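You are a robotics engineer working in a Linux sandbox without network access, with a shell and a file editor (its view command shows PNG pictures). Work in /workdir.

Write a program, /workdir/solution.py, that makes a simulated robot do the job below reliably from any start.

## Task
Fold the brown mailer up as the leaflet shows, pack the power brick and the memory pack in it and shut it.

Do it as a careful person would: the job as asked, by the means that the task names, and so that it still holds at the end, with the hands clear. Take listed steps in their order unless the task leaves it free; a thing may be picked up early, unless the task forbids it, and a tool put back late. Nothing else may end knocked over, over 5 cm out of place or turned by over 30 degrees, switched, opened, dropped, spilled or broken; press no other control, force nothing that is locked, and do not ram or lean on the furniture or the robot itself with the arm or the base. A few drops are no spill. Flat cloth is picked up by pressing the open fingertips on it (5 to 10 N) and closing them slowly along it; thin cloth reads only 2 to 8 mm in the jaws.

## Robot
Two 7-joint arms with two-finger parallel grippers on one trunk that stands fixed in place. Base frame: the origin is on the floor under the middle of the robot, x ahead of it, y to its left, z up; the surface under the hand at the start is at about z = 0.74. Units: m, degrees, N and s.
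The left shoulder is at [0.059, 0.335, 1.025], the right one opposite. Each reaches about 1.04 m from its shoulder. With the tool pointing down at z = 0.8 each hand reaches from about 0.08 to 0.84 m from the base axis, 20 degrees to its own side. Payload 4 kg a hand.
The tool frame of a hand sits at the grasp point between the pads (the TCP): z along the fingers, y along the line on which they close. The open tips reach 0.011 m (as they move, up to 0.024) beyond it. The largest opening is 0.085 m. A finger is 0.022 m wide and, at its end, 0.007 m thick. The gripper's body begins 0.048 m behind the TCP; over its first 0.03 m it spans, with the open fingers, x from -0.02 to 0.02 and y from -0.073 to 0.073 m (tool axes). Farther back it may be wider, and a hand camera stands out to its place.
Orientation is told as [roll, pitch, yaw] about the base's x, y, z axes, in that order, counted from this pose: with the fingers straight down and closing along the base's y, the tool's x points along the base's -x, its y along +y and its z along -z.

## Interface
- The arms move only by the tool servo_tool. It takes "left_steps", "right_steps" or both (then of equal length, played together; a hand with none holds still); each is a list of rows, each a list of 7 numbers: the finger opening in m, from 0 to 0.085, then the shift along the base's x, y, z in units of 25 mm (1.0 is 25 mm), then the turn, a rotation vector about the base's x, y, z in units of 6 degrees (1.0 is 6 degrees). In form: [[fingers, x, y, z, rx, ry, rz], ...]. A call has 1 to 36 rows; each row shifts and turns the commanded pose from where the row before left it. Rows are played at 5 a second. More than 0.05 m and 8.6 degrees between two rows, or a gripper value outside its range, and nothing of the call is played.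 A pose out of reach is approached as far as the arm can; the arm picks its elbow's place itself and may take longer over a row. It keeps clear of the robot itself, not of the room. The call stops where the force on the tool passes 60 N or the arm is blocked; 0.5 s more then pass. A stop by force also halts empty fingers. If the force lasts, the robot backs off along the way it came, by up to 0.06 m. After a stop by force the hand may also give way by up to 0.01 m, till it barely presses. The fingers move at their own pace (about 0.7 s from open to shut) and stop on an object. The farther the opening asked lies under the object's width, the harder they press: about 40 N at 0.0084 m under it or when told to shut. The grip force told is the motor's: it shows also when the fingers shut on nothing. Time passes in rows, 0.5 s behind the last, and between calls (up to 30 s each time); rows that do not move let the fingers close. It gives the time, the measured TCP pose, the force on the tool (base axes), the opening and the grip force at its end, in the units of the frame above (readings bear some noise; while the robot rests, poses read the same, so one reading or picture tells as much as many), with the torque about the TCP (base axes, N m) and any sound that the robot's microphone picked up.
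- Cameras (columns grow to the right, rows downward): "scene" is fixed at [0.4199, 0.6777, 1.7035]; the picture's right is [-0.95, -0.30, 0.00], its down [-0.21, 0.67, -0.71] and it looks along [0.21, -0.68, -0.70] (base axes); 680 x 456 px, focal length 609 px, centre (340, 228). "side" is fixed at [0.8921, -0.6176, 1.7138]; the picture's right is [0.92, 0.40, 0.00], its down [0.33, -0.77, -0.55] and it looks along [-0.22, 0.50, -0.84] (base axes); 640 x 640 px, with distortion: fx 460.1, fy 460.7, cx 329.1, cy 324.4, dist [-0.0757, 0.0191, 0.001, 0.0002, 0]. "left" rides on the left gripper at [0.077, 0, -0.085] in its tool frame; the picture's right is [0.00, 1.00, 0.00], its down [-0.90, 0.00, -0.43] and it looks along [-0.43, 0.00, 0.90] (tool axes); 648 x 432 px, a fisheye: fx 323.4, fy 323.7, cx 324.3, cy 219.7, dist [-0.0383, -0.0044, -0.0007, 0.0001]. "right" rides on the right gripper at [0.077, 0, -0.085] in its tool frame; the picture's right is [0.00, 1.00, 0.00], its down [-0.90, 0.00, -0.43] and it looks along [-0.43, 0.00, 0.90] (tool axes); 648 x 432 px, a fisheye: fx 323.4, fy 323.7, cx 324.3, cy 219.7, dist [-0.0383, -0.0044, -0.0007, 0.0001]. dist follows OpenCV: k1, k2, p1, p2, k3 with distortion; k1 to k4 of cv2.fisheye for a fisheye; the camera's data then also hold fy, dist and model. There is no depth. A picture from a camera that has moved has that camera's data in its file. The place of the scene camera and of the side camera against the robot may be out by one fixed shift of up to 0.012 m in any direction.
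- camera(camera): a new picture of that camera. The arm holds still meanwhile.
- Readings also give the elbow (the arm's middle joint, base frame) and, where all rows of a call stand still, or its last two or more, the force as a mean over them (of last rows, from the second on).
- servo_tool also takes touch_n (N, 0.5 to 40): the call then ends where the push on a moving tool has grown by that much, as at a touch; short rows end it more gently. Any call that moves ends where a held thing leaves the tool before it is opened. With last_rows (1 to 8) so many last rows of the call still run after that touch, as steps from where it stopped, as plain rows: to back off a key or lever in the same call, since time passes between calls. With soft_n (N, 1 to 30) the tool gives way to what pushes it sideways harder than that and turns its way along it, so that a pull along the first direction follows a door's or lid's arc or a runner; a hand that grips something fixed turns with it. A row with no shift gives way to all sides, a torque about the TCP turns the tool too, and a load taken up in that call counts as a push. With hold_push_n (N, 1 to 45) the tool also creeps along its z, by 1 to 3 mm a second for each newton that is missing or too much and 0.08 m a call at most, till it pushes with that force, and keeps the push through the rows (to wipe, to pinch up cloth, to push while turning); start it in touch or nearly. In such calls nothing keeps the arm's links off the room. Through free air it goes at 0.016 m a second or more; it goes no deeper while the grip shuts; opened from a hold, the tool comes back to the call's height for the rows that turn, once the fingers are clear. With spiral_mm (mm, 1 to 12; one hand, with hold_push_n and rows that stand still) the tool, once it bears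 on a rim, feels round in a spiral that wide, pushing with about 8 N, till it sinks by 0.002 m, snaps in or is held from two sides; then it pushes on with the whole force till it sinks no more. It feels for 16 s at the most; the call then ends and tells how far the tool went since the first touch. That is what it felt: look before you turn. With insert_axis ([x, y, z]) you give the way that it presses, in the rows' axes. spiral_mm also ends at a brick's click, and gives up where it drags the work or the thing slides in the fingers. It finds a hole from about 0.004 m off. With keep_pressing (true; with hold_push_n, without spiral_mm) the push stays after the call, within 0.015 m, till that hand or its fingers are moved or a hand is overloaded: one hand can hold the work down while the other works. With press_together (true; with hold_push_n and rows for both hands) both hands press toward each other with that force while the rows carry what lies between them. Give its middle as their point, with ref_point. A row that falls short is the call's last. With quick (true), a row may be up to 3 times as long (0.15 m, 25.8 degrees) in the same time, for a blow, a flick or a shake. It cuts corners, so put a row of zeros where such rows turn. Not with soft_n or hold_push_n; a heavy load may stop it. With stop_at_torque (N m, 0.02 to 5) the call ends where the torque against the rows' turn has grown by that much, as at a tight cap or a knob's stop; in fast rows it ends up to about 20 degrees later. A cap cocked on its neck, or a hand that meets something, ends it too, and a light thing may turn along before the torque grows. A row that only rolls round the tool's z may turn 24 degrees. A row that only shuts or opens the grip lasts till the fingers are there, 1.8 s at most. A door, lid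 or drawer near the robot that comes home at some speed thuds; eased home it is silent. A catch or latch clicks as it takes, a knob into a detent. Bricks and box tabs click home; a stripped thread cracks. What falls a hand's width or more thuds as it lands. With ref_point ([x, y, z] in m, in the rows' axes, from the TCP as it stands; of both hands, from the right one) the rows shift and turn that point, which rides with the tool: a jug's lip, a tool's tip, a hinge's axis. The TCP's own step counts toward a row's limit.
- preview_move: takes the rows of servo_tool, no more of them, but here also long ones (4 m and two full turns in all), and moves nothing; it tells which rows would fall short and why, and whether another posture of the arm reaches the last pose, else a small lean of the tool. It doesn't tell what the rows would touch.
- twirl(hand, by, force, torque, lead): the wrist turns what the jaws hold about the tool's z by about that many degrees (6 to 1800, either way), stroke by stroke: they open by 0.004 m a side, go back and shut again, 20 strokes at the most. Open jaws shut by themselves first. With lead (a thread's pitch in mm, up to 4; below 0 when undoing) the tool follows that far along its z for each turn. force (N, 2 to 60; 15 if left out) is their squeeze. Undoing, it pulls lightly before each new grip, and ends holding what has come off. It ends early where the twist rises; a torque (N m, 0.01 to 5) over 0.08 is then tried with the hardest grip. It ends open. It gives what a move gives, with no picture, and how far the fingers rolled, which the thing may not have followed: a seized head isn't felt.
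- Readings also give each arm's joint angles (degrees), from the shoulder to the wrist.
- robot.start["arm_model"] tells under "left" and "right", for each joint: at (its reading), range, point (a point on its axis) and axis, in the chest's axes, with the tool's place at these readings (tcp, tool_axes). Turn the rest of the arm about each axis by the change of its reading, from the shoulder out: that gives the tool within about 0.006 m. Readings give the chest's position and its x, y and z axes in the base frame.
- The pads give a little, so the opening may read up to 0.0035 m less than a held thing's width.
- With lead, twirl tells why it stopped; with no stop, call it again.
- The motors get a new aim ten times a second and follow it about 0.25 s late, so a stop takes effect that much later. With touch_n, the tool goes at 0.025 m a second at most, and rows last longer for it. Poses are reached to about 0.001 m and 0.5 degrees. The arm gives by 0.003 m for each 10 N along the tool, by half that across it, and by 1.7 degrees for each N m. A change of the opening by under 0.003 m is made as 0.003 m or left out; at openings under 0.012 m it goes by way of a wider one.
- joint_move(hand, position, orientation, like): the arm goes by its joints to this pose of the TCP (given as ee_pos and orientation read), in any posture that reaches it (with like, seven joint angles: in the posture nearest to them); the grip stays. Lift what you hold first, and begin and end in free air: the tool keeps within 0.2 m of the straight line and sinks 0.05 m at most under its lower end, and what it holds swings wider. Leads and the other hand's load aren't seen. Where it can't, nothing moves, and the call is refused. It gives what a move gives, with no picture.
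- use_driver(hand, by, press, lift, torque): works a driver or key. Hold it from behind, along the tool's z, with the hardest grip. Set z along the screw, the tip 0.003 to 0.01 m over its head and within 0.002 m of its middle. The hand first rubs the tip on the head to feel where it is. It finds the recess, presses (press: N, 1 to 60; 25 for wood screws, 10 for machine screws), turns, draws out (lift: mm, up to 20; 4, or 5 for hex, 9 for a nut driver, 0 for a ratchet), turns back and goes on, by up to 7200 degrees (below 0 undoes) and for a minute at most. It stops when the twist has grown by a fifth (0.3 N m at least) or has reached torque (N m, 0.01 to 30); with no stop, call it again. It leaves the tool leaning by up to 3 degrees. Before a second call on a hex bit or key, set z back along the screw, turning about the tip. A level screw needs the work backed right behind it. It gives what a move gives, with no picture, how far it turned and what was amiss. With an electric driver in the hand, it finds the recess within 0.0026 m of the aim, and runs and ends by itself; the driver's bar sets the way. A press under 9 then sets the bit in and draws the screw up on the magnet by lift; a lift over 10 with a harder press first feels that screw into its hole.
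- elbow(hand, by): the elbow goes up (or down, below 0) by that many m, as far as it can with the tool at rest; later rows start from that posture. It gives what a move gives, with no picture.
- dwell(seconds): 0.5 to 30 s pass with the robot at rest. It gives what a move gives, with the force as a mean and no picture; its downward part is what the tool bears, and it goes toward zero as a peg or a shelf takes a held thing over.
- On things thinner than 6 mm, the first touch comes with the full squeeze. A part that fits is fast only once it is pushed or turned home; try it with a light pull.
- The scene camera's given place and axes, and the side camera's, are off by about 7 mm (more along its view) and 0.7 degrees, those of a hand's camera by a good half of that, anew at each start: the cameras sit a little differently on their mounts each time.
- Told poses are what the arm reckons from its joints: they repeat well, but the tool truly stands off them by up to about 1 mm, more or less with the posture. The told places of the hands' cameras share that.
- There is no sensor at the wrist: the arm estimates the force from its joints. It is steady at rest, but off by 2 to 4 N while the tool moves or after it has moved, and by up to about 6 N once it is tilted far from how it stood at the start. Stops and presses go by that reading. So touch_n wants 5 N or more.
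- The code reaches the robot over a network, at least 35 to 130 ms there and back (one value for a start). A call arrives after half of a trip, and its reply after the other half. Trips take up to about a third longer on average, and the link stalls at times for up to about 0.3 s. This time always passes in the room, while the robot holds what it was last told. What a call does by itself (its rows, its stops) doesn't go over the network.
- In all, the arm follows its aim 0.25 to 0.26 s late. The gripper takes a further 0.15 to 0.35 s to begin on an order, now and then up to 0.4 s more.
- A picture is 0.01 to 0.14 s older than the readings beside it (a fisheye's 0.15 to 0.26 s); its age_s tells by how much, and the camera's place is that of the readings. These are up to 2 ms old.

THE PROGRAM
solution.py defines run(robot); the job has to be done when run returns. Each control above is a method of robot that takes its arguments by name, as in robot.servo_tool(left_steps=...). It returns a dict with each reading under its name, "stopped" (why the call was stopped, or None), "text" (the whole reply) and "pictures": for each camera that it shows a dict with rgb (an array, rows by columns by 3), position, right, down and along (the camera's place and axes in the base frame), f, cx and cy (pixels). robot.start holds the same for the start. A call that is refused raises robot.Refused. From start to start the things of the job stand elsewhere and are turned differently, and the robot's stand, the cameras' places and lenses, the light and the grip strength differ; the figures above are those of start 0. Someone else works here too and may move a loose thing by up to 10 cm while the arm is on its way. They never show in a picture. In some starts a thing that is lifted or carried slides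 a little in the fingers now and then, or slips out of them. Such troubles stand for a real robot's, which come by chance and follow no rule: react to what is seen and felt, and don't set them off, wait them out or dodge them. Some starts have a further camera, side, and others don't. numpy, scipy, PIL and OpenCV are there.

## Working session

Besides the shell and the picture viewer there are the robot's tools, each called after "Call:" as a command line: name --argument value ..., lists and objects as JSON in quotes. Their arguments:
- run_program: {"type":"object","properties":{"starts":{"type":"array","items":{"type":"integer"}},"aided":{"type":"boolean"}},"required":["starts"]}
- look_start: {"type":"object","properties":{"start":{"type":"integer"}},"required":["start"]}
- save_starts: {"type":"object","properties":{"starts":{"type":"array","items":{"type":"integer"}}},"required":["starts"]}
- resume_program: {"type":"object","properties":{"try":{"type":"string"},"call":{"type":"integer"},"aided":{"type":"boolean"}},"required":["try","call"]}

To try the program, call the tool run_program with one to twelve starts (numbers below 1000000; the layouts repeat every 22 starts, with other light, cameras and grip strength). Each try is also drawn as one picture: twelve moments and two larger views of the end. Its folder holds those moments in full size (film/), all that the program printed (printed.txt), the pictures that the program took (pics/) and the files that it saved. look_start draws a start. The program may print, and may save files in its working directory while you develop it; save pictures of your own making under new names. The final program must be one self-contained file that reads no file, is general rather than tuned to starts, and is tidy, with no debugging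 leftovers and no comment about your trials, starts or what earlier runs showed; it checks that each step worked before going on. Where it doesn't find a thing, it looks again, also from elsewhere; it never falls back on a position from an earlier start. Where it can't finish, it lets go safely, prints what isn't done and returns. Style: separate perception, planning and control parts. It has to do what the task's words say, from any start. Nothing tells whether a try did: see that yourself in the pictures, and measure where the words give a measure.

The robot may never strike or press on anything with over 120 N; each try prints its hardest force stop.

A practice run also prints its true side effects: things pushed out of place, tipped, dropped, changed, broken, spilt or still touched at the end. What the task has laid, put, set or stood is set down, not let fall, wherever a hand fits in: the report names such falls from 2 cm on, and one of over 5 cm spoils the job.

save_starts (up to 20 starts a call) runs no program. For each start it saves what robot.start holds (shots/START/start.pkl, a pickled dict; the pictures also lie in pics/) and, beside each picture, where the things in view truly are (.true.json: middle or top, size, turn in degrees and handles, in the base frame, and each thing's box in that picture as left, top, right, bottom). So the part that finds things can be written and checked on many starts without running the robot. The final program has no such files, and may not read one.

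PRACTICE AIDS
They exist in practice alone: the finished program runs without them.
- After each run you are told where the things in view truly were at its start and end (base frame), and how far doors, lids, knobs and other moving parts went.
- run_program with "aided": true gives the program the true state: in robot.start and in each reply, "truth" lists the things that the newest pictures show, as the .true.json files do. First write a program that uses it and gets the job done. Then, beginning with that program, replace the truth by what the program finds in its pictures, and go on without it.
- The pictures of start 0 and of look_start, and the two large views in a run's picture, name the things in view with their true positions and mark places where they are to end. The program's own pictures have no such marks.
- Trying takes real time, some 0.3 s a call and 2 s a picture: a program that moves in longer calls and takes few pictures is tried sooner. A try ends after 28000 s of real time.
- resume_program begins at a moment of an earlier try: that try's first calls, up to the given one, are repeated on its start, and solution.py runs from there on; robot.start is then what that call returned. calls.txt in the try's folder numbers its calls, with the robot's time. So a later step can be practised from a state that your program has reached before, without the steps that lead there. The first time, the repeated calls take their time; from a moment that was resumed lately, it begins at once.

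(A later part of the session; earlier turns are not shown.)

```bash
cd /workdir; cat dev/ops.py
```

```text
from lib import *
from lib import print
import model as M
OTHER={'left':'right','right':'left'}
def split(R,h):
    u=-R[:,2]; lean=np.degrees(np.arccos(np.clip(u[2],-1,1))); az=np.arctan2(u[1],u[0])
    v=lean*np.array([-np.sin(az),np.cos(az),0.0]); Y=Rot.from_rotvec(v,degrees=True).as_matrix().T@R
    lo=-140 if h=='right' else -220
    return np.r_[v[:2],(np.degrees(np.arctan2(Y[1,0],Y[0,0]))-lo)%360+lo]
def join(a): return Rot.from_rotvec([a[0],a[1],0],degrees=True).as_matrix()@rot([0,0,1],a[2]+180)@R0
class Rig2(Rig):
    def _move(s,left,right,v,w,hold,**kw):
        paths={h:p for h,p in (('left',left),('right',right)) if p}
        rows={h:[] for h in paths}; cur={h:(*s.cmd[h],s.g[h]) for h in paths}
        for i in range(max(map(len,paths.values()))):
            seg={}
            for h,P in paths.items():
                p,R,g=P[min(i,len(P)-1)]
                seg[h]=(cur[h][0] if p is None else np.array(p,float),cur[h][1] if R is None else R,cur[h][2] if g is None else g)
            A={h:(split(cur[h][1],h),split(seg[h][1],h)) for h in paths}
            n=int(max(max(1,np.ceil(np.linalg.norm(seg[h][0]-cur[h][0])/v-1e-6),np.ceil(np.linalg.norm(A[h][1]-A[h][0])/w-1e-6)) for h in paths))
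            for h in paths:
                d=(seg[h][0]-cur[h][0])/n; Rp=cur[h][1]
                for k in range(1,n+1):
                    Rk=join(A[h][0]+(A[h][1]-A[h][0])*k/n)
                    rows[h].append([float(seg[h][2]),*map(float,d/0.025),*map(float,Rot.from_matrix(Rk@Rp.T).as_rotvec(degrees=True)/6)]); Rp=Rk
                cur[h]=seg[h]
        for h in paths: rows[h]+=[[float(cur[h][2]),0,0,0,0,0,0]]*hold
        N=len(next(iter(rows.values())))
        for a in range(0,N,36):
            r=s.note(s.r.servo_tool(**{h+'_steps':rows[h][a:a+36] for h in rows},**kw))
            short=any('out of reach' in k for k in r)
            if r.get('sound'): print('   sound',r['sound'])
            if short: print('   joints',r['left_joint angles'],r['right_joint angles'])
            if short and s.strict: raise RuntimeError('short')
            if r['stopped'] or short: break
        for h in paths:
            s.g[h]=cur[h][2]
            if r['stopped'] or short or 'hold_push_n' in kw or 'soft_n' in kw: s.sync(h)
            else: s.cmd[h]=cur[h][:2]
        return r
    def go(s,h,*pts,v=0.04,w=7.5,**kw): return s.move(**{h:list(pts)},v=v,w=w,**kw)
    def fine(s,h,p,R,g=None):
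        for _ in range(2):
            e=s.meas(h)[0]-p; a=np.degrees(np.linalg.norm(Rot.from_matrix(s.meas(h)[1]@R.T).as_rotvec()))
            if np.linalg.norm(e)<0.0007 and a<0.7: break
            s.sync(h); s.move(**{h:[(p,R,g)]},v=0.02,hold=1)
    def back(s,h,d,g=None): p,R=s.cmd[h]; return (p-R[:,2]*d,R,g)
    def up(s,h,d,g=None): p,R=s.cmd[h]; return (p+[0,0,d],R,g)
def tipat(F,P,R,off=(0,0),g=0.0): return (F.W(*P)-R@np.array([off[0]/1000,off[1]/1000,tip(g)]),R,g)
def hold(g,h,F,xy,R,fz=25,via=()):
    p=tipat(F,(*xy,3+low(R)),R)[0]; g.go(h,*via,(p+[0,0,0.012],R,0.0),hold=1); g.sync(h); f0=g.force(h)
    p=p-[0,0,0.008]; g.go(h,(p,R,None),v=0.006,hold=2)
    for i in range(2): f=g.force(h)-f0; p=p+np.r_[f[:2]/2.0,-(fz-f[2])/1.6]/1000; g.go(h,(p,R,None),v=0.005,hold=2)
def unhold(g,h,d=0.03): p,R=g.meas(h); g.go(h,(p+[0,0,0.003],R,None),(p+[0,0,d],R,None),v=0.01)
def between(F,G,t): return Box(*(F.c[:2]+(G.c[:2]-F.c[:2])*t),F.yaw+(G.yaw-F.yaw)*t)
def cage(g,F,G,Z=-1.2):
    def at(F,c,z): return dict(left=tipat(F,(-169.2-c,-70-c,z),F.att(180)),right=tipat(F,(169.2+c,70+c,z),F.att(0)))
    def mv(*P,**kw): g.move(left=[p['left'] for p in P],right=[p['right'] for p in P],**kw)
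    mv(at(F,8,120),at(F,8,6),v=0.04,hold=1); g.sync('left'); g.sync('right')
    mv(at(F,8,Z),at(F,1.2,Z),v=0.005)
    mv(*[at(between(F,G,t),1.2,Z) for t in np.linspace(0,1,7)[1:]],v=0.012,w=3,hold=1)
    mv(at(G,6,Z),at(G,6,80),v=0.02)
def front(g,F):
    R=F.att(90,45,270); X=25; RH=F.att(180)
    hold(g,'left',F,(-20,25),RH,via=[tipat(F,(-20,25,80),RH)])
    g.go('right',*[tipat(F,P,R,(11,0)) for P in ((X,-140,60),(X,-138,20),(X,-136,-24))],hold=1); g.sync('right')
    P=lambda t: tipat(F,M.pt({'front':t},'front',X,-111.4,-1.4),R,(11,0))
    g.go('right',*[P(t) for t in np.linspace(-25,139,22)],v=0.01); g.dwell(5)
    g.go('right',*[P(t) for t in np.linspace(139,62,9)],v=0.015); g.go('right',g.up('right',0.06)); unhold(g,'left',0.1)
def wall_pose(F,h,ang,r=42,tilt=0,lift=0,w=0.0,pivot=245):
    Q=F.R@rot([0,1,0],-tilt)@F.R.T; c=F.W(-pivot*np.sign(tilt),0,0)
    R=F.att(0 if h=='right' else 180,90-ang,270); p=F.W(*M.pt({'front':ang},'front',0,-61.4-r)); return (c+Q@(p-c)+[0,0,lift/1000],Q@R,w)
def take(g,h,F,ang):
    g.go(h,wall_pose(F,h,ang,r=125,w=.045),hold=1); g.sync(h); g.go(h,wall_pose(F,h,ang,w=.045),v=0.02); g.go(h,(None,None,0.0),hold=3)
def carry(g,h,F,G,ang):
    g.go(h,*[wall_pose(between(F,G,t),h,ang,lift=1.5) for t in np.linspace(0,1,7)],v=0.02,w=5,hold=1)
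def letgo(g,h,F,ang):
    g.go(h,wall_pose(F,h,ang),v=0.01,w=3); g.go(h,(None,None,0.045),hold=3); g.go(h,wall_pose(F,h,ang,r=125,w=.045))
SIDE={'right':1,'left':-1}; KEY={1:'R',-1:'L'}
def finger_pts(R,depth=(0,)):
    return np.array([R@np.array([x,y,-d]) for x in(-11,11) for y in(-7,7) for d in depth])
def against(F,R,P,n,depth=(0,)):
    """tip pose such that the finger touches the face through P (outer normal n, box frame)"""
    k=-(finger_pts(F.R.T@R,depth)@n).min()
    return tipat(F,np.array(P)+n*k,R)
def face(ang,name,x,y):
    Q,t=M.fk(ang)[name]; return Q@np.array([x,y,-1.4])+t,-Q[:,2]
def back(g,F,ang):
    R=F.att(270,55,90); z0=1.5+22*np.sin(np.radians(55))
    g.move(right=[wall_pose(F,'right',ang,tilt=15,lift=2)],left=[tipat(F,(40,345,60),R,(11,0))],v=0.04,hold=1); g.sync('left'); g.show('tilt',F)
    g.go('left',tipat(F,(40,340,z0),R,(11,0)),tipat(F,(40,289,z0),R,(11,0)),v=0.02)
    letgo(g,'right',F,ang); g.show('lowered',F)
    RH=F.att(0,48,180)
    hold(g,'right',F,(-142,-20),RH,via=[tipat(F,(-142,-20,100),RH)]); g.show('held',F)
    def P(t):
        p,n=face({'back':t},'flap',np.interp(t,(5,50),(40,-40)),np.interp(t,(5,50),(289,275))); return against(F,R,p,n,(0,np.interp(t,(5,50),(26,36))))
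    g.go('left',*[P(t) for t in np.linspace(8,146,20)],v=0.03); g.dwell(5); g.show('over',F); g.pic('side')
    g.go('left',*[P(t) for t in np.linspace(146,68,10)],v=0.035); g.go('left',g.back('left',0.06))
    unhold(g,'right',0.1); g.show('back free',F)
def ear_path(F,s,end,wall):
    name=('bear' if end>0 else 'fear')+KEY[s]; wn='back' if end>0 else 'front'
    def P(a,gap=0):
        p,n=face({wn:wall,name:a},name,s*145,end*(61.4+np.interp(a,(0,90),(15,18))))
        K=((0,180,54,4),(45,180,54,0),(90,180,50,-5),(120,180,30,-35),(150,180,30,-60)) if end>0 else ((0,90,36,-14),(45,80,38,-5),(90,65,38,0),(120,55,25,0),(150,70,8,0))
        K=np.array(K); head,lean,az=(np.interp(a,K[:,0],K[:,i]) for i in (1,2,3))
        R=F.att(90+s*(head-90),lean,90+s*(az-90))
        return against(F,R,p+n*gap,n)
    return P
def ears(g,F,h,fw,bw,top=150):
    s=SIDE[h]; o=OTHER[h]; RH=F.att(90+90*s,18,90+90*s)
    hold(g,o,F,(-55*s,-5),RH,via=[tipat(F,(-55*s,-5,130),RH)])
    for end,wall in ((1,bw),(-1,fw)):
        P=ear_path(F,s,end,wall); p,R,_=P(0,20)
        g.go(h,(p+F.R@[s*0.05,0,0.075],R,0.0),(p+F.R@[s*0.03,0,0.02],R,0.0),(p,R,0.0),hold=1); g.sync(h)
        g.go(h,*[P(a) for a in np.linspace(0,top,17)],v=0.012); g.dwell(4); g.show('ear over',F,[h])
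        g.go(h,*[P(a) for a in np.linspace(top,70,9)],v=0.015); g.go(h,g.back(h,0.1)); g.show('ear free',F,[h])
    unhold(g,o,0.13)
QREST=np.array([-41,21,-57,99,19,71,-20.]); I0=Box(0,0,0)
def restpose(h): return (np.array([0.46,-0.33*SIDE[h],1.0]),I0.att(0),0.0)
def rest(g,*hands):
    g.move(**{h:[restpose(h)] for h in hands},v=0.045,w=8)
    for h in hands:
        if np.abs(np.array(g.last[h+'_joint angles'])-QREST).max()>20:
            q=g.last[h+'_joint angles']; g.jmove(h,*restpose(h)[:2],like=QREST); print('   posture',h,q,g.last[h+'_joint angles'])
def side_up(g,F,h,pivot,top=92):
    s=SIDE[h]; o=OTHER[h]; ang=80; k=KEY[s]
    R=F.att(90+90*s,55,90-90*s); z0=1.5+22*np.sin(np.radians(55))
    g.go(o,wall_pose(F,o,ang,r=190,w=.045)); take(g,o,F,ang); g.show('taken',F)
    tilt=np.degrees(55/(245+pivot))
    g.move(**{o:[wall_pose(F,o,ang,tilt=s*tilt,lift=2,pivot=pivot)]*2,h:[tipat(F,(s*285,0,120),R,(11,0)),tipat(F,(s*275,0,60),R,(11,0))]},v=0.04,hold=1); g.sync(h); g.show('tilt',F)
    g.go(h,tipat(F,(s*270,0,z0),R,(11,0)),tipat(F,(s*224,0,z0),R,(11,0)),v=0.02)
    letgo(g,o,F,ang); g.show('lowered',F)
    RH=F.att(90+90*s,8,90+90*s)
    hold(g,o,F,(10*s,-5),RH,via=[tipat(F,(10*s,-5,130),RH)]); g.show('held',F)
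    def P(t):
        p,n=face({'outer'+k:t},'inner'+k,s*np.interp(t,(8,50),(224,215)),0); return against(F,R,p,n,(0,np.interp(t,(5,50),(26,36))))
    g.go(h,*[P(t) for t in np.linspace(10,top,13)],v=0.025); g.dwell(4); g.show('up',F); g.pic('side')
    g.go(h,*[P(t) for t in np.linspace(top,40,7)],v=0.03); g.go(h,g.back(h,0.06)); unhold(g,o,0.13); g.show('free',F)
def jaws(F,s,x,z,w,lean=0,y=0):
    """inner fingertip's inner edge at (x,z) of the side s; opening w (mm)"""
    R=F.att(270,lean,90-90*s)
    u=F.R.T@R[:,1]; u=u*np.sign(u[0])*s
    return tipat(F,np.array([s*x,y,z])+u*w/2,R,g=w/1000)
def roll_path(F,s,W=56):
    out=[]
    def backedge(x,z,L): return jaws(F,s,x+7*np.cos(np.radians(L)),z-7*np.sin(np.radians(L)),W,L)
    for t in np.linspace(30,90,6):
        a=np.radians(t); r=np.interp(t,(30,90),(124,120)); L=np.interp(t,(45,90),(60,30))
        out.append((f'o{t:.0f}',backedge(103.3+r*np.cos(a)+1.4*np.sin(a),1.4+r*np.sin(a)-1.4*np.cos(a),L)))
    for t in np.linspace(0,90,7)[1:]:
        a=np.radians(t); r=np.interp(t,(0,90),(52,50))
        out.append((f't{t:.0f}',backedge(103.3-r*np.sin(a)+1.4*np.cos(a),69.4+r*np.cos(a)+1.4*np.sin(a),np.interp(t,(0,75),(30,6)))))
    for t in np.linspace(0,84,8)[1:]:
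        a=np.radians(t); r=np.interp(t,(0,45,90),(38,40,38)); x=96.3-r*np.cos(a)-1.4*np.sin(a); z=69.4-r*np.sin(a)+1.4*np.cos(a)
        out.append((f'i{t:.0f}',jaws(F,s,x,z,min(W,np.interp(t,(0,60),(114,105.5))-x),np.interp(t,(0,50),(6,0)))))
    return out
def brace_pose(F,s,fw,bw,down=0,x=103):
    """both fingertips on the sloping edges of the ears of side s"""
    b=M.pt({'back':bw},'back',0,61.4+61.5,38.5+0)[1:]; f=M.pt({'front':fw},'front',0,-61.4-55.5,50)[1:]
    d=b-f; lean=12.0; R=F.att(90-90*s,lean,270); u=np.array([np.cos(np.radians(lean)),np.sin(np.radians(lean))])
    w=max(d@u-14,14); m=(b+f)/2
    return tipat(F,(s*x,m[0],m[1]-down),R,g=w/1000)
```

```bash
cd /workdir; cat dev/model.py; cat dev/kin.py; cat dev/fake.py; cat /tmp/t.py; cat solution.py
```

```text
"""Mailer model (mm) and hand boxes for offline checks."""
import numpy as np
from lib import rot, tip
H=1.4
def arc(cx,cy,r,a0,a1,n=5): return [(cx+r*np.cos(a),cy+r*np.sin(a)) for a in np.radians(np.linspace(a0,a1,n))]
def mir(P): return P+[(-x,y) for x,y in P[::-1]]
PAN={'base':(None,None,None,mir([(103.3,-61.4),(103.3,61.4)])),
 'front':('base',(0,-61.4),(-1,0),mir([(0,-119.4),(7,-122.3),(10,-129.4),(100,-129.4),(100,-61.4)])),
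 'back':('base',(0,61.4),(1,0),mir([(100,61.4),(100,129.5)])),
 'lid':('back',(0,129.5),(1,0),mir([(92.2,129.5),(92.2,249)])),
 'flap':('lid',(0,249),(1,0),mir([(87,249)]+arc(62,285.5,25,0,90)))}
for s,k in ((1,'R'),(-1,'L')):
    f=lambda P,t=1:[(s*x,t*y) for x,y in P]
    ear=[(100,64.5),(154,64.5),(158.2,70),(158.2,112.5),(133.7,126),(100,128.5)]
    PAN['fear'+k]=('front',(s*100,0),(0,-s),f(ear,-1)); PAN['bear'+k]=('back',(s*100,0),(0,-s),f(ear))
    PAN['wing'+k]=('lid',(s*92.2,0),(0,-s),f([(92.2,131.5),(112,138),(122,144.5),(132,154),(141.7,168),(151,182),(151,220),(92.2,241.5)]))
    PAN['outer'+k]=('base',(s*103.3,0),(0,-s),f([(103.3,-63),(171.3,-63),(171.3,63),(103.3,63)]))
    PAN['top'+k]=('outer'+k,(s*171.3,0),(0,-s),f([(171.3,-59.6),(178.3,-59.6),(178.3,59.6),(171.3,59.6)]))
    PAN['inner'+k]=('top'+k,(s*178.3,0),(0,-s),f([(178.3,-59.6),(245.3,-56.6),(245.3,56.6),(178.3,59.6)]))
def fk(ang):
    out={}
    for n,(par,pt,ax,_) in PAN.items():
        if par is None: out[n]=(np.eye(3),np.array([0,0,H])); continue
        R,t=out[par]; Q=rot([*ax,0],ang.get(n,0)); p=np.array([*pt,0.])
        out[n]=(R@Q,R@(p-Q@p)+t)
    return out
def pt(ang,n,x,y,z=0):
    R,t=fk(ang)[n]; return R@np.array([x,y,z],float)+t
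import cv2
def samples(P,d=5):
    P=np.array(P,np.float32); o=[]
    for a,b in zip(P,np.roll(P,-1,0)): o+=list(np.linspace(a,b,int(np.linalg.norm(b-a)/2.5)+2))
    for x in np.arange(P[:,0].min(),P[:,0].max(),d):
        for y in np.arange(P[:,1].min(),P[:,1].max(),d):
            if cv2.pointPolygonTest(P,(float(x),float(y)),False)>0: o.append((x,y))
    return np.c_[np.array(o),np.zeros(len(o))]
SAM={n:samples(v[3]) for n,v in PAN.items()}
def boxes(g):
    t=tip(g/1000)*1000; h=g/2; B={}
    k=63+11*g/85; zk=-64+24*g/85
    for s in (1,-1):
        Y=lambda a,b:(min(s*a,s*b),max(s*a,s*b))
        B[f'pad{s}']=((-11,11),Y(h,h+7),(t-37,t))
        B[f'dist{s}']=((-13.5,13.5),Y(h,h+15),(t-44,t-28))
        B[f'dist2{s}']=((-13.5,13.5),Y(h,h+32),(t-57,t-44))
        B[f'link{s}']=((-20,20),Y(h*0.5,(h+32+k)/2),(zk,t-50 if t-50>zk else zk+1))
        B[f'knuck{s}']=((-20,20),Y(0,k),(-80,zk+8))
    B['palm']=((-20,20),(-30,30),(-90,-48))
    B['base']=((-37.5,37.5),(-30,30),(-150,-80));B['base2']=((-22,22),(-42,42),(-150,-80))
    B['wrist']=((-45,45),(-25,25),(-300,-130));B['wrist2']=((-25,25),(-45,45),(-300,-130));B['wrist3']=((-36,36),(-36,36),(-300,-130))
    B['cam']=((62,100),(-21,21),(-112,-80)); B['vis']=((40,78),(-46,46),(-175,-145)); B['bbox']=((-57,-37),(-20,20),(-140,-88))
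    return {n:np.array(b,float) for n,b in B.items()}
def sdf(b,P):
    q=np.abs(P-b.mean(1))-(b[:,1]-b[:,0])/2
def hpts(p,R,g):
    o=[]
    for b in boxes(g).values():
        G=np.stack(np.meshgrid(*[np.linspace(a,c,max(2,int((c-a)/12)+1)) for a,c in b]),-1).reshape(-1,3); o.append(G)
    return np.vstack(o)@R.T+p
def clear(p,R,g,ang,skip=(),lim=8):
    """p in mm, box frame. list of (dist,part,panel)"""
    K=fk(ang); out=[]; B=boxes(g)
    for n,(Q,t) in K.items():
        P=(SAM[n]@Q.T+t-p)@R
        best={}
        for k,b in B.items():
            kk=k.rstrip('-1') if k[-1]=='1' else k
            if (kk,n) in skip or (kk,'*') in skip: continue
            best[kk]=min(best.get(kk,1e9),sdf(b,P).min()-H)
        k=min(best,key=best.get)
        if best[k]<lim: out.append((round(best[k]),k,n))
    for k,b in B.items():
        if k.startswith('pad'): continue
        z=(np.stack(np.meshgrid(*b),-1).reshape(-1,3)@R.T+p)[:,2].min()
        if z<lim: out.append((round(z),k,'table'))
    return sorted(out)
def handhand(a,b):
    P=(hpts(*a)-b[0])@b[1]; return round(min(sdf(x,P).min() for x in boxes(b[2]).values()))
import sys; sys.path.insert(0,'/workdir/dev')
from ops import *; from builtins import print
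S0=pickle.load(open('/workdir/shots/0/start.pkl','rb'))
CH={h:Chain(S0['arm_model'][h],np.array(S0['chest position'])) for h in HANDS}
def follow(h,q,p0,R0_,p1,R1):
    a,b=split(R0_,h),split(R1,h); n=int(max(2,np.linalg.norm(p1-p0)/0.02,np.linalg.norm(a-b)/5)); out=[]
    for t in np.linspace(0,1,n+1)[1:]:
        q,e=CH[h].ik(p0+(p1-p0)*t,join(a+(b-a)*t),q,it=15); out.append((q,e))
    return out
if __name__=='__main__':
    import json
    # how well does the plain pseudo-inverse predict the arm's choice?
    for h in HANDS:
        L=[json.loads(l) for l in open('/workdir/runs/028_start0/joints.jsonl')]
        for a,b in zip(L,L[1:]):
            qa,qb=np.array(a[h+'_joint angles']),np.array(b[h+'_joint angles'])
            if np.abs(qa-qb).max()<15: continue
            o=follow(h,np.radians(qa),np.array(a[h+'_ee_pos']),rpy(*a[h+'_orientation']),np.array(b[h+'_ee_pos']),rpy(*b[h+'_orientation']))
            print(h,round(b['t']),np.round(qb).astype(int),np.round(np.degrees(o[-1][0])-qb).astype(int))
    for s in (1,2,3,4,5):
        d=pickle.load(open(f'/workdir/shots/{s}/start.pkl','rb')); print(d['chest position'],np.round(d['arm_model']['right']['point'][1],3),d['right_joint angles'],d['right_ee_pos'],d['left_ee_pos'])
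SH={h:np.array([0.059,-0.335*SIDE[h],1.025]) for h in HANDS}
def psi(h,q):
    p,R,P,A=CH[h].fk(q); S=P[1];E=P[3];W=P[5]; a=(W-S)/np.linalg.norm(W-S); up=np.array([0,0,1.])-a*a[2]; up/=np.linalg.norm(up)
    return np.degrees(np.arctan2((E-S)@np.cross(up,a),(E-S)@up))*SIDE[h]*-1*-1
def posture(h,p,R,ps,q0=None):
    q=np.radians([20,35,20,85,-15,65,0]) if q0 is None else q0
    q,e=CH[h].ik(p,R,q)
    for i in range(80):
        d=ps-psi(h,q)
        if abs(d)<0.5: break
        pp,RR,P,A=CH[h].fk(q); J=np.vstack([np.cross(A,pp-P).T,A.T]); n=np.linalg.svd(J)[2][-1]
        g=(psi(h,q+n*1e-3)-psi(h,q))/1e-3
        q,e=CH[h].ik(p,R,q+n*np.clip(d/g,-0.1,0.1))
    return q
def simulate(h,q,path):
    p0,R0_=CH[h].fk(q)[:2]; out=[]
    for p,R,*_ in path:
        out+=follow(h,q,p0,R0_,p,R); q=out[-1][0]; p0,R0_=p,R
    Q=np.degrees([o[0] for o in out]); err=max(o[1] for o in out); rng=np.degrees(CH[h].rng)
    m=np.minimum(Q-rng[:,0],rng[:,1]-Q).min(0)
    return f"err {err*1000:.0f} margin {m.min():.0f}(j{m.argmin()+1}) q6 {Q[:,5].min():.0f}..{Q[:,5].max():.0f} q4min {Q[:,3].min():.0f} end {np.round(Q[-1]).astype(int)} psi {psi(h,q):.0f}"
"""Kinematic stand-in for the robot: finds joint limits without the simulator."""
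import sys,inspect; sys.path.insert(0,'/workdir/dev')
import numpy as np, pickle
from lib import Chain,rpy,to_rpy,Rot,HANDS
class Refused(Exception): pass
class Fake:
    Refused=Refused
    def __init__(s,start=0,q=None,verbose=True):
        S=pickle.load(open(f'/workdir/shots/{start}/start.pkl','rb')); s.S=S; s.verbose=verbose
        s.ch={h:Chain(S['arm_model'][h],np.array(S['chest position'])) for h in HANDS}
        s.q={h:np.radians(S[h+'_joint angles'] if q is None else q) for h in HANDS}; s.g={h:0.0 for h in HANDS}; s.t=0; s.issues=[]
        s.start=dict(S,**s.reply())
    def reply(s,**kw):
        r={'t':s.t,'stopped':None,'text':'','pictures':{'side':None,'scene':None,'left':None,'right':None}}
        for h in HANDS:
            p,R,P,A=s.ch[h].fk(s.q[h]); r.update({h+'_ee_pos':list(p),h+'_orientation':list(to_rpy(R)),h+'_contact_force':[0,0,0],h+'_gripper_width':s.g[h],h+'_gripper_force':0,h+'_joint angles':list(np.round(np.degrees(s.q[h]),1)),h+'_elbow':list(P[3])})
        return dict(r,**kw)
    def where(s): return '<'.join(f'{f.function}:{f.lineno}' for f in inspect.stack()[2:] if f.function not in('_move','move','go','<module>','servo_tool'))
    def servo_tool(s,left_steps=None,right_steps=None,**kw):
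        for h,rows in (('left',left_steps),('right',right_steps)):
            if not rows: continue
            c=s.ch[h]; p,R=c.fk(s.q[h])[:2]; Q=[];E=[];W=[]
            for r in rows:
                assert np.linalg.norm(r[1:4])<=2.0001 and np.linalg.norm(r[4:])*6<=8.6,r
                p=p+np.array(r[1:4])*0.025; R=Rot.from_rotvec(np.array(r[4:])*6,degrees=True).as_matrix()@R
                s.q[h],e=c.ik(p,R,s.q[h],it=20); s.g[h]=r[0]; Q.append(s.q[h]); E.append(e); W.append(c.fk(s.q[h])[2])
            Q=np.array(Q); m=np.degrees(np.minimum(Q-c.rng[:,0],c.rng[:,1]-Q).min(0)); q6=np.degrees(Q[:,5]).min(); W=np.array(W)
            seg=lambda P:np.vstack([np.linspace(P[1],P[3],9),np.linspace(P[3],P[5],8),np.linspace(P[5],P[6],4)])
            A=np.vstack([seg(P) for P in W]); o='left' if h=='right' else 'right'; B=seg(s.ch[o].fk(s.q[o])[2])
            post=np.hypot(A[:,0]-0.0,A[:,1]).min(); arm=np.linalg.norm(seg(W[-1])[:,None]-B,axis=2).min(); ymax=np.abs(A[:,1]).max()
            if max(E)>0.001 or m.min()<6 or q6<12 or post<0.16 or arm<0.14 or ymax>0.52:
                s.issues.append(f"{h} err {max(E)*1000:.0f} margin {m.min():.0f}(j{m.argmin()+1}) q6 {q6:.0f} post {post:.2f} arm {arm:.2f} y {ymax:.2f} {np.round(np.degrees(Q[-1])).astype(int)} {s.where()}")
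                if s.verbose: print('  ##',s.issues[-1])
        s.t+=0.5+0.2*len(left_steps or right_steps); return s.reply()
    def joint_move(s,hand,position,orientation,like=None):
        s.q[hand],e=s.ch[hand].ik(np.array(position),rpy(*orientation),np.radians(like) if like else s.q[hand]); s.t+=5; return s.reply()
    def dwell(s,seconds): s.t+=seconds; return s.reply()
    def camera(s,camera): return s.reply()
import sys; sys.path.insert(0,'/workdir/dev')
import ops,lib; from ops import *; from fake import Fake; from builtins import print
ops.print=lib.print=lambda *a:None
F=Box(0,0,0,0)
def chk(w,ang,skip=(),lim=10): return M.clear(w[0]*1000,w[1],w[2]*1000,ang,skip,lim)
for fw,bw in ((78,68),(82,76),(86,83),(90,90),(92,92)):
    hp=brace_pose(F,-1,fw,bw); print(fw,bw,np.round(hp[0]*1000),round(hp[2]*1000),chk(hp,{'front':fw,'back':bw,'bearL':87,'fearL':87,'outerL':45}))
for n,w in roll_path(F,1):
    t=float(n[1:]); ang={'front':90,'back':90,'bearR':90,'fearR':90,'bearL':90,'fearL':90,'outerL':45,'outerR':t if n[0]=='o' else 90,'topR':{'o':0,'t':t,'i':90}[n[0]],'innerR':t if n[0]=='i' else 0}
    print(n,np.round(w[0]*1000),round(w[2]*1000),chk(w,ang),M.handhand((w[0]*1000,w[1],w[2]*1000),(hp[0]*1000,hp[1],hp[2]*1000)))
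r=Fake(q=QREST); g=Rig2(r); F=Box(0.55,0.04,-90); g.go('left',brace_pose(F,-1,90,90)); g.go('right',*[w for n,w in roll_path(F,1)]); print(g.last['right_joint angles']); rest(g,'left','right')
print('ears'); ears(g,F,'right',78,72); rest(g,'left','right')
print('side'); side_up(g,F,'right',245); rest(g,'left','right')
print('front'); F=Box(0.556,0,-90); front(g,F); rest(g,'left','right')
print('back'); take(g,'right',F,78); G=Box(0.645,0.0,0); carry(g,'right',F,G,78); back(g,G,78)
import sys; sys.path.insert(0,'/workdir/dev')
from ops import *
from lib import print
def run(robot):
    g=Rig2(robot); g.g['right']=g.g['left']=0.0; F=Box(0.551,0.039,-90); h='right'; o='left'; s=1
    RH=F.att(180); hold(g,o,F,(-74,-8),RH,via=[tipat(F,(-74,-8,130),RH)])
    P=roll_path(F,s); p,R,w=P[0][1]
    g.go(h,(p+F.R@[0.03,0,0.06],R,w),(p+F.R@[0.015,0,0],R,w),hold=1); g.sync(h)
    for n,w in P:
        r=g.go(h,w,v=0.008,hold=1); g.show(n,F,[h])
        if n in('o90','t45','t90','i48','i84'): g.pic('side')
        if r['stopped']: return
    g.go(h,(None,None,0.0),hold=4); g.show('shut',F); g.pic('side')
    g.go(h,(None,None,0.03),hold=4); g.go(h,g.back(h,0.08)); g.show('open',F); g.pic('side')
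```

View /workdir/start0/pics/000_side.png

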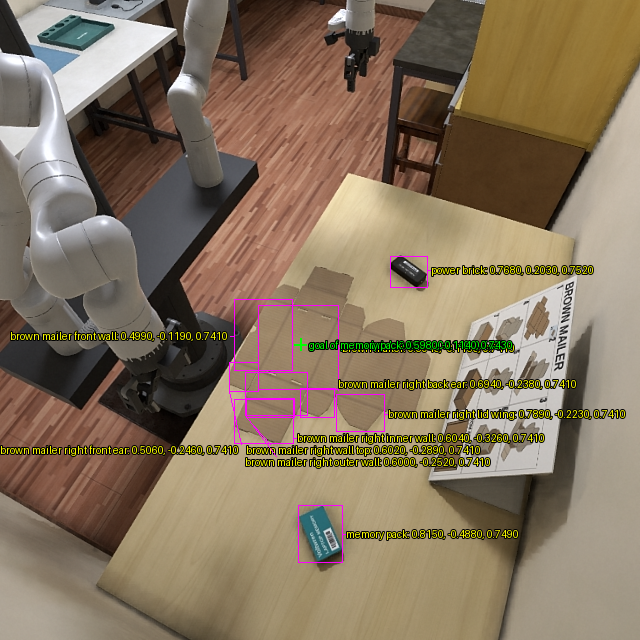

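```bash
cd /workdir; cat dev/mont.py; cat dev/cam.py; cat dev/last.sh; ls runs/034_start0 runs/034_start0/pics; cat runs/034_start0/log.txt; cat shots/0/pics/000_side.true.json | head -c 5000
```

```text
import sys,glob,re
from PIL import Image
# mont.py [run] N : montage of the last N pictures
runs=sorted(glob.glob('/workdir/runs/*'),key=lambda p:int(p.split('/')[-1].split('_')[0]))
a=sys.argv[1:]
d=runs[-1]
if a and a[0].startswith('r'): d=glob.glob('/workdir/runs/%03d_*'%int(a[0][1:]))[0]; a=a[1:]
fs=sorted(glob.glob(d+'/pics/*.png'),key=lambda p:int(p.split('/')[-1].split('_')[0]))
sel=fs[-int(a[0]):] if len(a)==1 else [fs[int(i)] for i in a]
print([f.split('/')[-1] for f in sel])
if not sel: sys.exit()
n=len(sel); c=1 if n==1 else 2 if n<=4 else 3; r=(n+c-1)//c
M=Image.new('RGB',(c*648,r*440))
for i,f in enumerate(sel):
    im=Image.open(f)
    if 'side' in f or 'scene' in f:
        sys.path.insert(0,'/workdir/dev'); import cam,numpy as np,os
        cc=cam.load(f); P=[float(x) for x in os.environ.get('AT','0.6,-0.11,0.8').split(',')]
        u,v=cam.project(cc,P); k=cc['f']/np.linalg.norm(cc['position']-P)*0.3
        im=im.crop((int(u-k),int(v-k*0.68),int(u+k),int(v+k*0.68))).resize((648,440),Image.BICUBIC)
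    M.paste(im,((i%c)*648,(i//c)*440))
M.save('/workdir/view/a.png')
import numpy as np, cv2, json, pickle
from PIL import Image
def load(path):
    d=json.load(open(path.replace('.png','.json')))
    for k in ('position','right','down','along'): d[k]=np.array(d[k],float)
    d['rgb']=np.array(Image.open(path).convert('RGB'))
    return d
def project(c,P):
    P=np.asarray(P,float); sh=P.shape[:-1]; P=P.reshape(-1,3)-c['position']
    x=P@c['right']; y=P@c['down']; z=P@c['along']
    f=c['f']; fy=c.get('fy',f); m=c.get('model')
    if m=='fisheye':
        r=np.hypot(x,y); th=np.arctan2(r,z); k=c['dist']
        td=th*(1+k[0]*th**2+k[1]*th**4+k[2]*th**6+k[3]*th**8)
        s=td/np.maximum(r,1e-9); u=x*s; v=y*s
    else:
        z=np.maximum(z,1e-6); u=x/z; v=y/z
        if m is not None:
            k1,k2,p1,p2,k3=c['dist']; r2=u*u+v*v; g=1+k1*r2+k2*r2**2+k3*r2**3
            u,v=u*g+2*p1*u*v+p2*(r2+2*u*u), v*g+p1*(r2+2*v*v)+2*p2*u*v
    return np.stack([c['cx']+f*u,c['cy']+fy*v],-1).reshape(*sh,2)
def rectify(c,origin,eu,ev,nu,nv):
    U,V=np.meshgrid(np.arange(nu),np.arange(nv))
    P=np.asarray(origin)+U[...,None]*np.asarray(eu)+V[...,None]*np.asarray(ev)
    uv=project(c,P).astype(np.float32)
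    return cv2.remap(c['rgb'],uv[...,0],uv[...,1],cv2.INTER_CUBIC)
#!/bin/bash
d=$(ls -d /workdir/runs/* | sort -V | tail -1); echo $d $(date +%H:%M); cat $d/log.txt | cut -c1-260 | tail -${1:-80}
runs/034_start0:
calls.txt
film
film.png
joints.jsonl
log.txt
pics
printed.txt
solution.py

runs/034_start0/pics:
183_side.json
183_side.png
187_side.json
187_side.png
191_side.json
191_side.png
197_side.json
197_side.png
201_side.json
201_side.png
203_side.json
203_side.png
[6] 370s o30: R(268.1,1.5,67.3) f(0,-0,1) g56 M(0,0,1;-90,0) BW=68 FW=78 LBE=87 LFE=86 LOW=46 ROW=45
[7] 372s o42: R(247.8,0.5,90.4) f(0,-1,1) g56 M(0,0,1;-90,0) BW=68 FW=78 LBE=87 LFE=86 LOW=46 RFE=86 ROW=45
[8] 374s o54: R(226.2,-1.2,109.9) f(3,-1,4) g56 M(0,0,1;-90,0) BW=68 FW=78 LBE=87 LFE=86 LOW=46 RBE=86 RFE=86 ROW=53
[9] 375s o66: R(200.0,-1.9,125.6) f(2,-2,8) g56 M(0,0,1;-90,0) BW=68 FW=78 LBE=87 LFE=86 LOW=46 RBE=86 RFE=86 RIW=8 ROW=59 RWT=8
[10] 377s o78: R(173.0,-3.2,133.9) f(2,1,5) g56 M(0,0,1;-90,0) BW=68 FW=78 LBE=87 LFE=86 LOW=46 RFE=86 RIW=14 ROW=64 RWT=15
[11] 378s o90: R(145.6,-4.4,134.0) f(-1,0,2) g56 M(0,0,1;-90,0) BW=68 FW=78 LBE=87 LFE=86 LOW=46 RBE=86 RFE=87 RIW=6 ROW=82 RWT=12
[13] 380s t15: R(131.7,-5.2,133.9) f(0,0,1) g56 M(0,0,1;-90,0) BW=68 FW=78 LBE=87 LFE=86 LOW=46 RBE=89 RFE=89 RIW=4 ROW=89 RWT=11
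[14] 381s t30: R(118.4,-5.8,131.4) f(0,-1,1) g56 M(0,0,1;-90,0) BW=68 FW=78 LBE=87 LFE=86 LOW=46 RBE=95 RFE=97 RIW=8 ROW=92 RWT=16
[15] 382s t45: R(107.2,-7.3,125.1) f(0,-1,2) g56 M(0,0,1;-90,0) BW=68 FW=78 LBE=87 LFE=86 LOW=46 RBE=100 RFE=108 RIW=13 ROW=94 RWT=22
   !  the right forearm leant on something, up to 5 N
[17] 384s t60: R(98.7,-7.8,116.7) f(1,-1,3) g56 M(0,0,1;-90,0) BW=68 FW=78 LBE=87 LFE=86 LOW=46 RBE=102 RFE=107 RIW=14 ROW=94 RWT=38
   !  the right forearm leant on something, up to 6 N
[18] 385s t75: R(93.1,-7.6,104.6) f(0,-1,5) g56 M(0,0,1;-90,0) BW=68 FW=78 LBE=87 LFE=86 LOW=46 RBE=106 RFE=105 RIW=16 ROW=93 RWT=52
[19] 386s t90: R(91.2,-7.8,92.4) f(-2,1,5) g56 M(0,0,1;-90,0) BW=68 FW=78 LBE=87 LFE=86 LOW=46 RBE=104 RFE=106 RIW=43 ROW=93 RWT=45
[21] 389s i12: R(87.5,-8.4,86.2) f(-1,-1,6) g54 M(0,0,1;-90,0) BW=68 FW=78 LBE=87 LFE=86 LOW=46 RBE=104 RFE=109 RIW=63 ROW=94 RWT=37
[22] 392s i24: R(85.5,-8.7,81.7) f(0,0,9) g52 M(0,0,1;-90,0) BW=68 FW=77 LBE=87 LFE=86 LOW=46 RBE=100 RFE=105 RIW=81 ROW=93 RWT=29
[23] 396s i36: R(83.7,-8.4,78.9) f(-3,2,13) g48 M(0,0,1;-90,0) BW=68 FW=77 LBE=87 LFE=86 LOW=46 RBE=92 RFE=91 RIW=94 ROW=90 RWT=24
[24] 401s i48: R(85.1,-9.5,78.8) f(1,-1,21) g44 M(0,0,1;-90,0) BW=68 FW=77 LBE=87 LFE=86 LOW=46 RBE=91 RFE=90 RIW=104 ROW=90 RWT=18
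[26] 402s i60: R(87.1,-11.6,81.5) f(2,-6,32) g34 M(0,0,1;-90,0) BW=69 FW=77 LBE=87 LFE=86 LOW=46 RBE=94 RFE=97 RIW=104 ROW=92 RWT=16
[27] 403s i72: R(88.1,-11.5,81.7) f(-1,-4,35) g34 M(0,0,1;-90,0) BW=69 FW=77 LBE=87 LFE=86 LOW=46 RBE=92 RFE=92 RIW=106 ROW=91 RWT=15
[28] 404s i84: R(89.8,-11.7,81.8) f(-6,-5,37) g33 M(0,0,1;-90,0) BW=69 FW=77 LBE=87 LFE=86 LOW=46 RBE=89 RFE=90 RIW=108 ROW=90 RWT=15
[30] 406s shut: L(-73.8,-8.4,26.4) f(2,1,22) g0 R(89.8,-11.7,81.7) f(-6,-5,37) g33 M(0,0,1;-90,0) BW=69 FW=77 LBE=87 LFE=86 LOW=46 RBE=89 RFE=90 RIW=108 ROW=90 RWT=15
   !  right hand out of reach, approached as far as the arm can: row 1 (row 1: the arm can't take that pose from this posture; short by 0.0 m and 4.0 degrees)
   joints [61.3, 72.6, 78.2, 90.9, -72.8, 78.0, -64.1] [-2.5, 64.0, -72.1, 110.1, 101.5, 70.2, -112.0]
{"time_s": 0.0, "things": [{"name": "brown mailer", "centre": [0.594, -0.115, 0.741], "size": [0.206, 0.123, 0.003], "yaw": -87.0, "tilt": 0, "foot_top_z": [0.74, 0.743], "box": [258, 305, 338, 389]}, {"name": "power brick", "centre": [0.768, 0.203, 0.752], "size": [0.096, 0.042, 0.024], "yaw": 158.0, "tilt": 0, "foot_top_z": [0.74, 0.764], "box": [390, 256, 427, 287]}, {"name": "brown mailer inside", "top": [0.598, -0.114, 0.743], "size": [0.162, 0.096], "yaw": -87.0}, {"name": "memory pack", "centre": [0.815, -0.488, 0.749], "size": [0.09, 0.052, 0.018], "yaw": 138.0, "tilt": 0, "foot_top_z": [0.74, 0.758], "box": [298, 505, 342, 562]}, {"name": "brown mailer right inner wall", "centre": [0.604, -0.326, 0.741], "handles": [[0.605, -0.352, 0.741]], "moves": "turns", "axis": [-1.0, -0.04, 0.0], "pivot": [0.602, -0.293, 0.741], "now": 0.0, "shut_open": [90.0, 0.0], "box": [234, 399, 293, 443]}, {"name": "brown mailer right wall top", "centre": [0.602, -0.289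, 0.741], "moves": "turns", "axis": [-1.0, -0.04, 0.0], "pivot": [0.602, -0.286, 0.741], "now": 0.0, "shut_open": [90.0, 0.0], "box": [246, 398, 294, 417]}, {"name": "brown mailer right front ear", "centre": [0.506, -0.246, 0.741], "handles": [[0.511, -0.268, 0.741]], "moves": "turns", "axis": [-1.0, -0.04, 0.0], "pivot": [0.503, -0.219, 0.741], "now": -0.0, "shut_open": [90.0, 0.0], "box": [229, 362, 258, 391]}, {"name": "brown mailer right outer wall", "centre": [0.6, -0.252, 0.741], "moves": "turns", "axis": [-1.0, -0.04, 0.0], "pivot": [0.599, -0.218, 0.741], "now": 0.0, "shut_open": [90.0, 0.0], "box": [245, 372, 307, 415]}, {"name": "brown mailer right back ear", "centre": [0.694, -0.238, 0.741], "handles": [[0.691, -0.26, 0.741]], "moves": "turns", "axis": [-1.0, -0.04, 0.0], "pivot": [0.695, -0.21, 0.741], "now": 0.0, "shut_open": [90.0, 0.0], "box": [300, 388, 334, 417]}, {"name": "brown mailer front wall", "centre": [0.499, -0.119, 0.741], "moves": "turns", "axis": [-0.04, 1.0, 0.0], "pivot": [0.533, -0.117, 0.741], "now": 0.0, "shut_open": [90.0, 0.0], "box": [234, 299, 292, 370]}, {"name": "brown mailer right lid wing", "centre": [0.789, -0.223, 0.741], "handles": [[0.803, -0.248, 0.741]], "moves": "turns", "axis": [-1.0, -0.04, 0.0], "pivot": [0.786, -0.198, 0.741], "now": 0.0, "shut_open": [90.0, 0.0], "box": [336, 394, 384, 431]}]}
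```

```bash
cd /workdir; AT=0.55,0.0,0.8 python dev/mont.py 6
```

```text
['183_side.png', '187_side.png', '191_side.png', '197_side.png', '201_side.png', '203_side.png']
```

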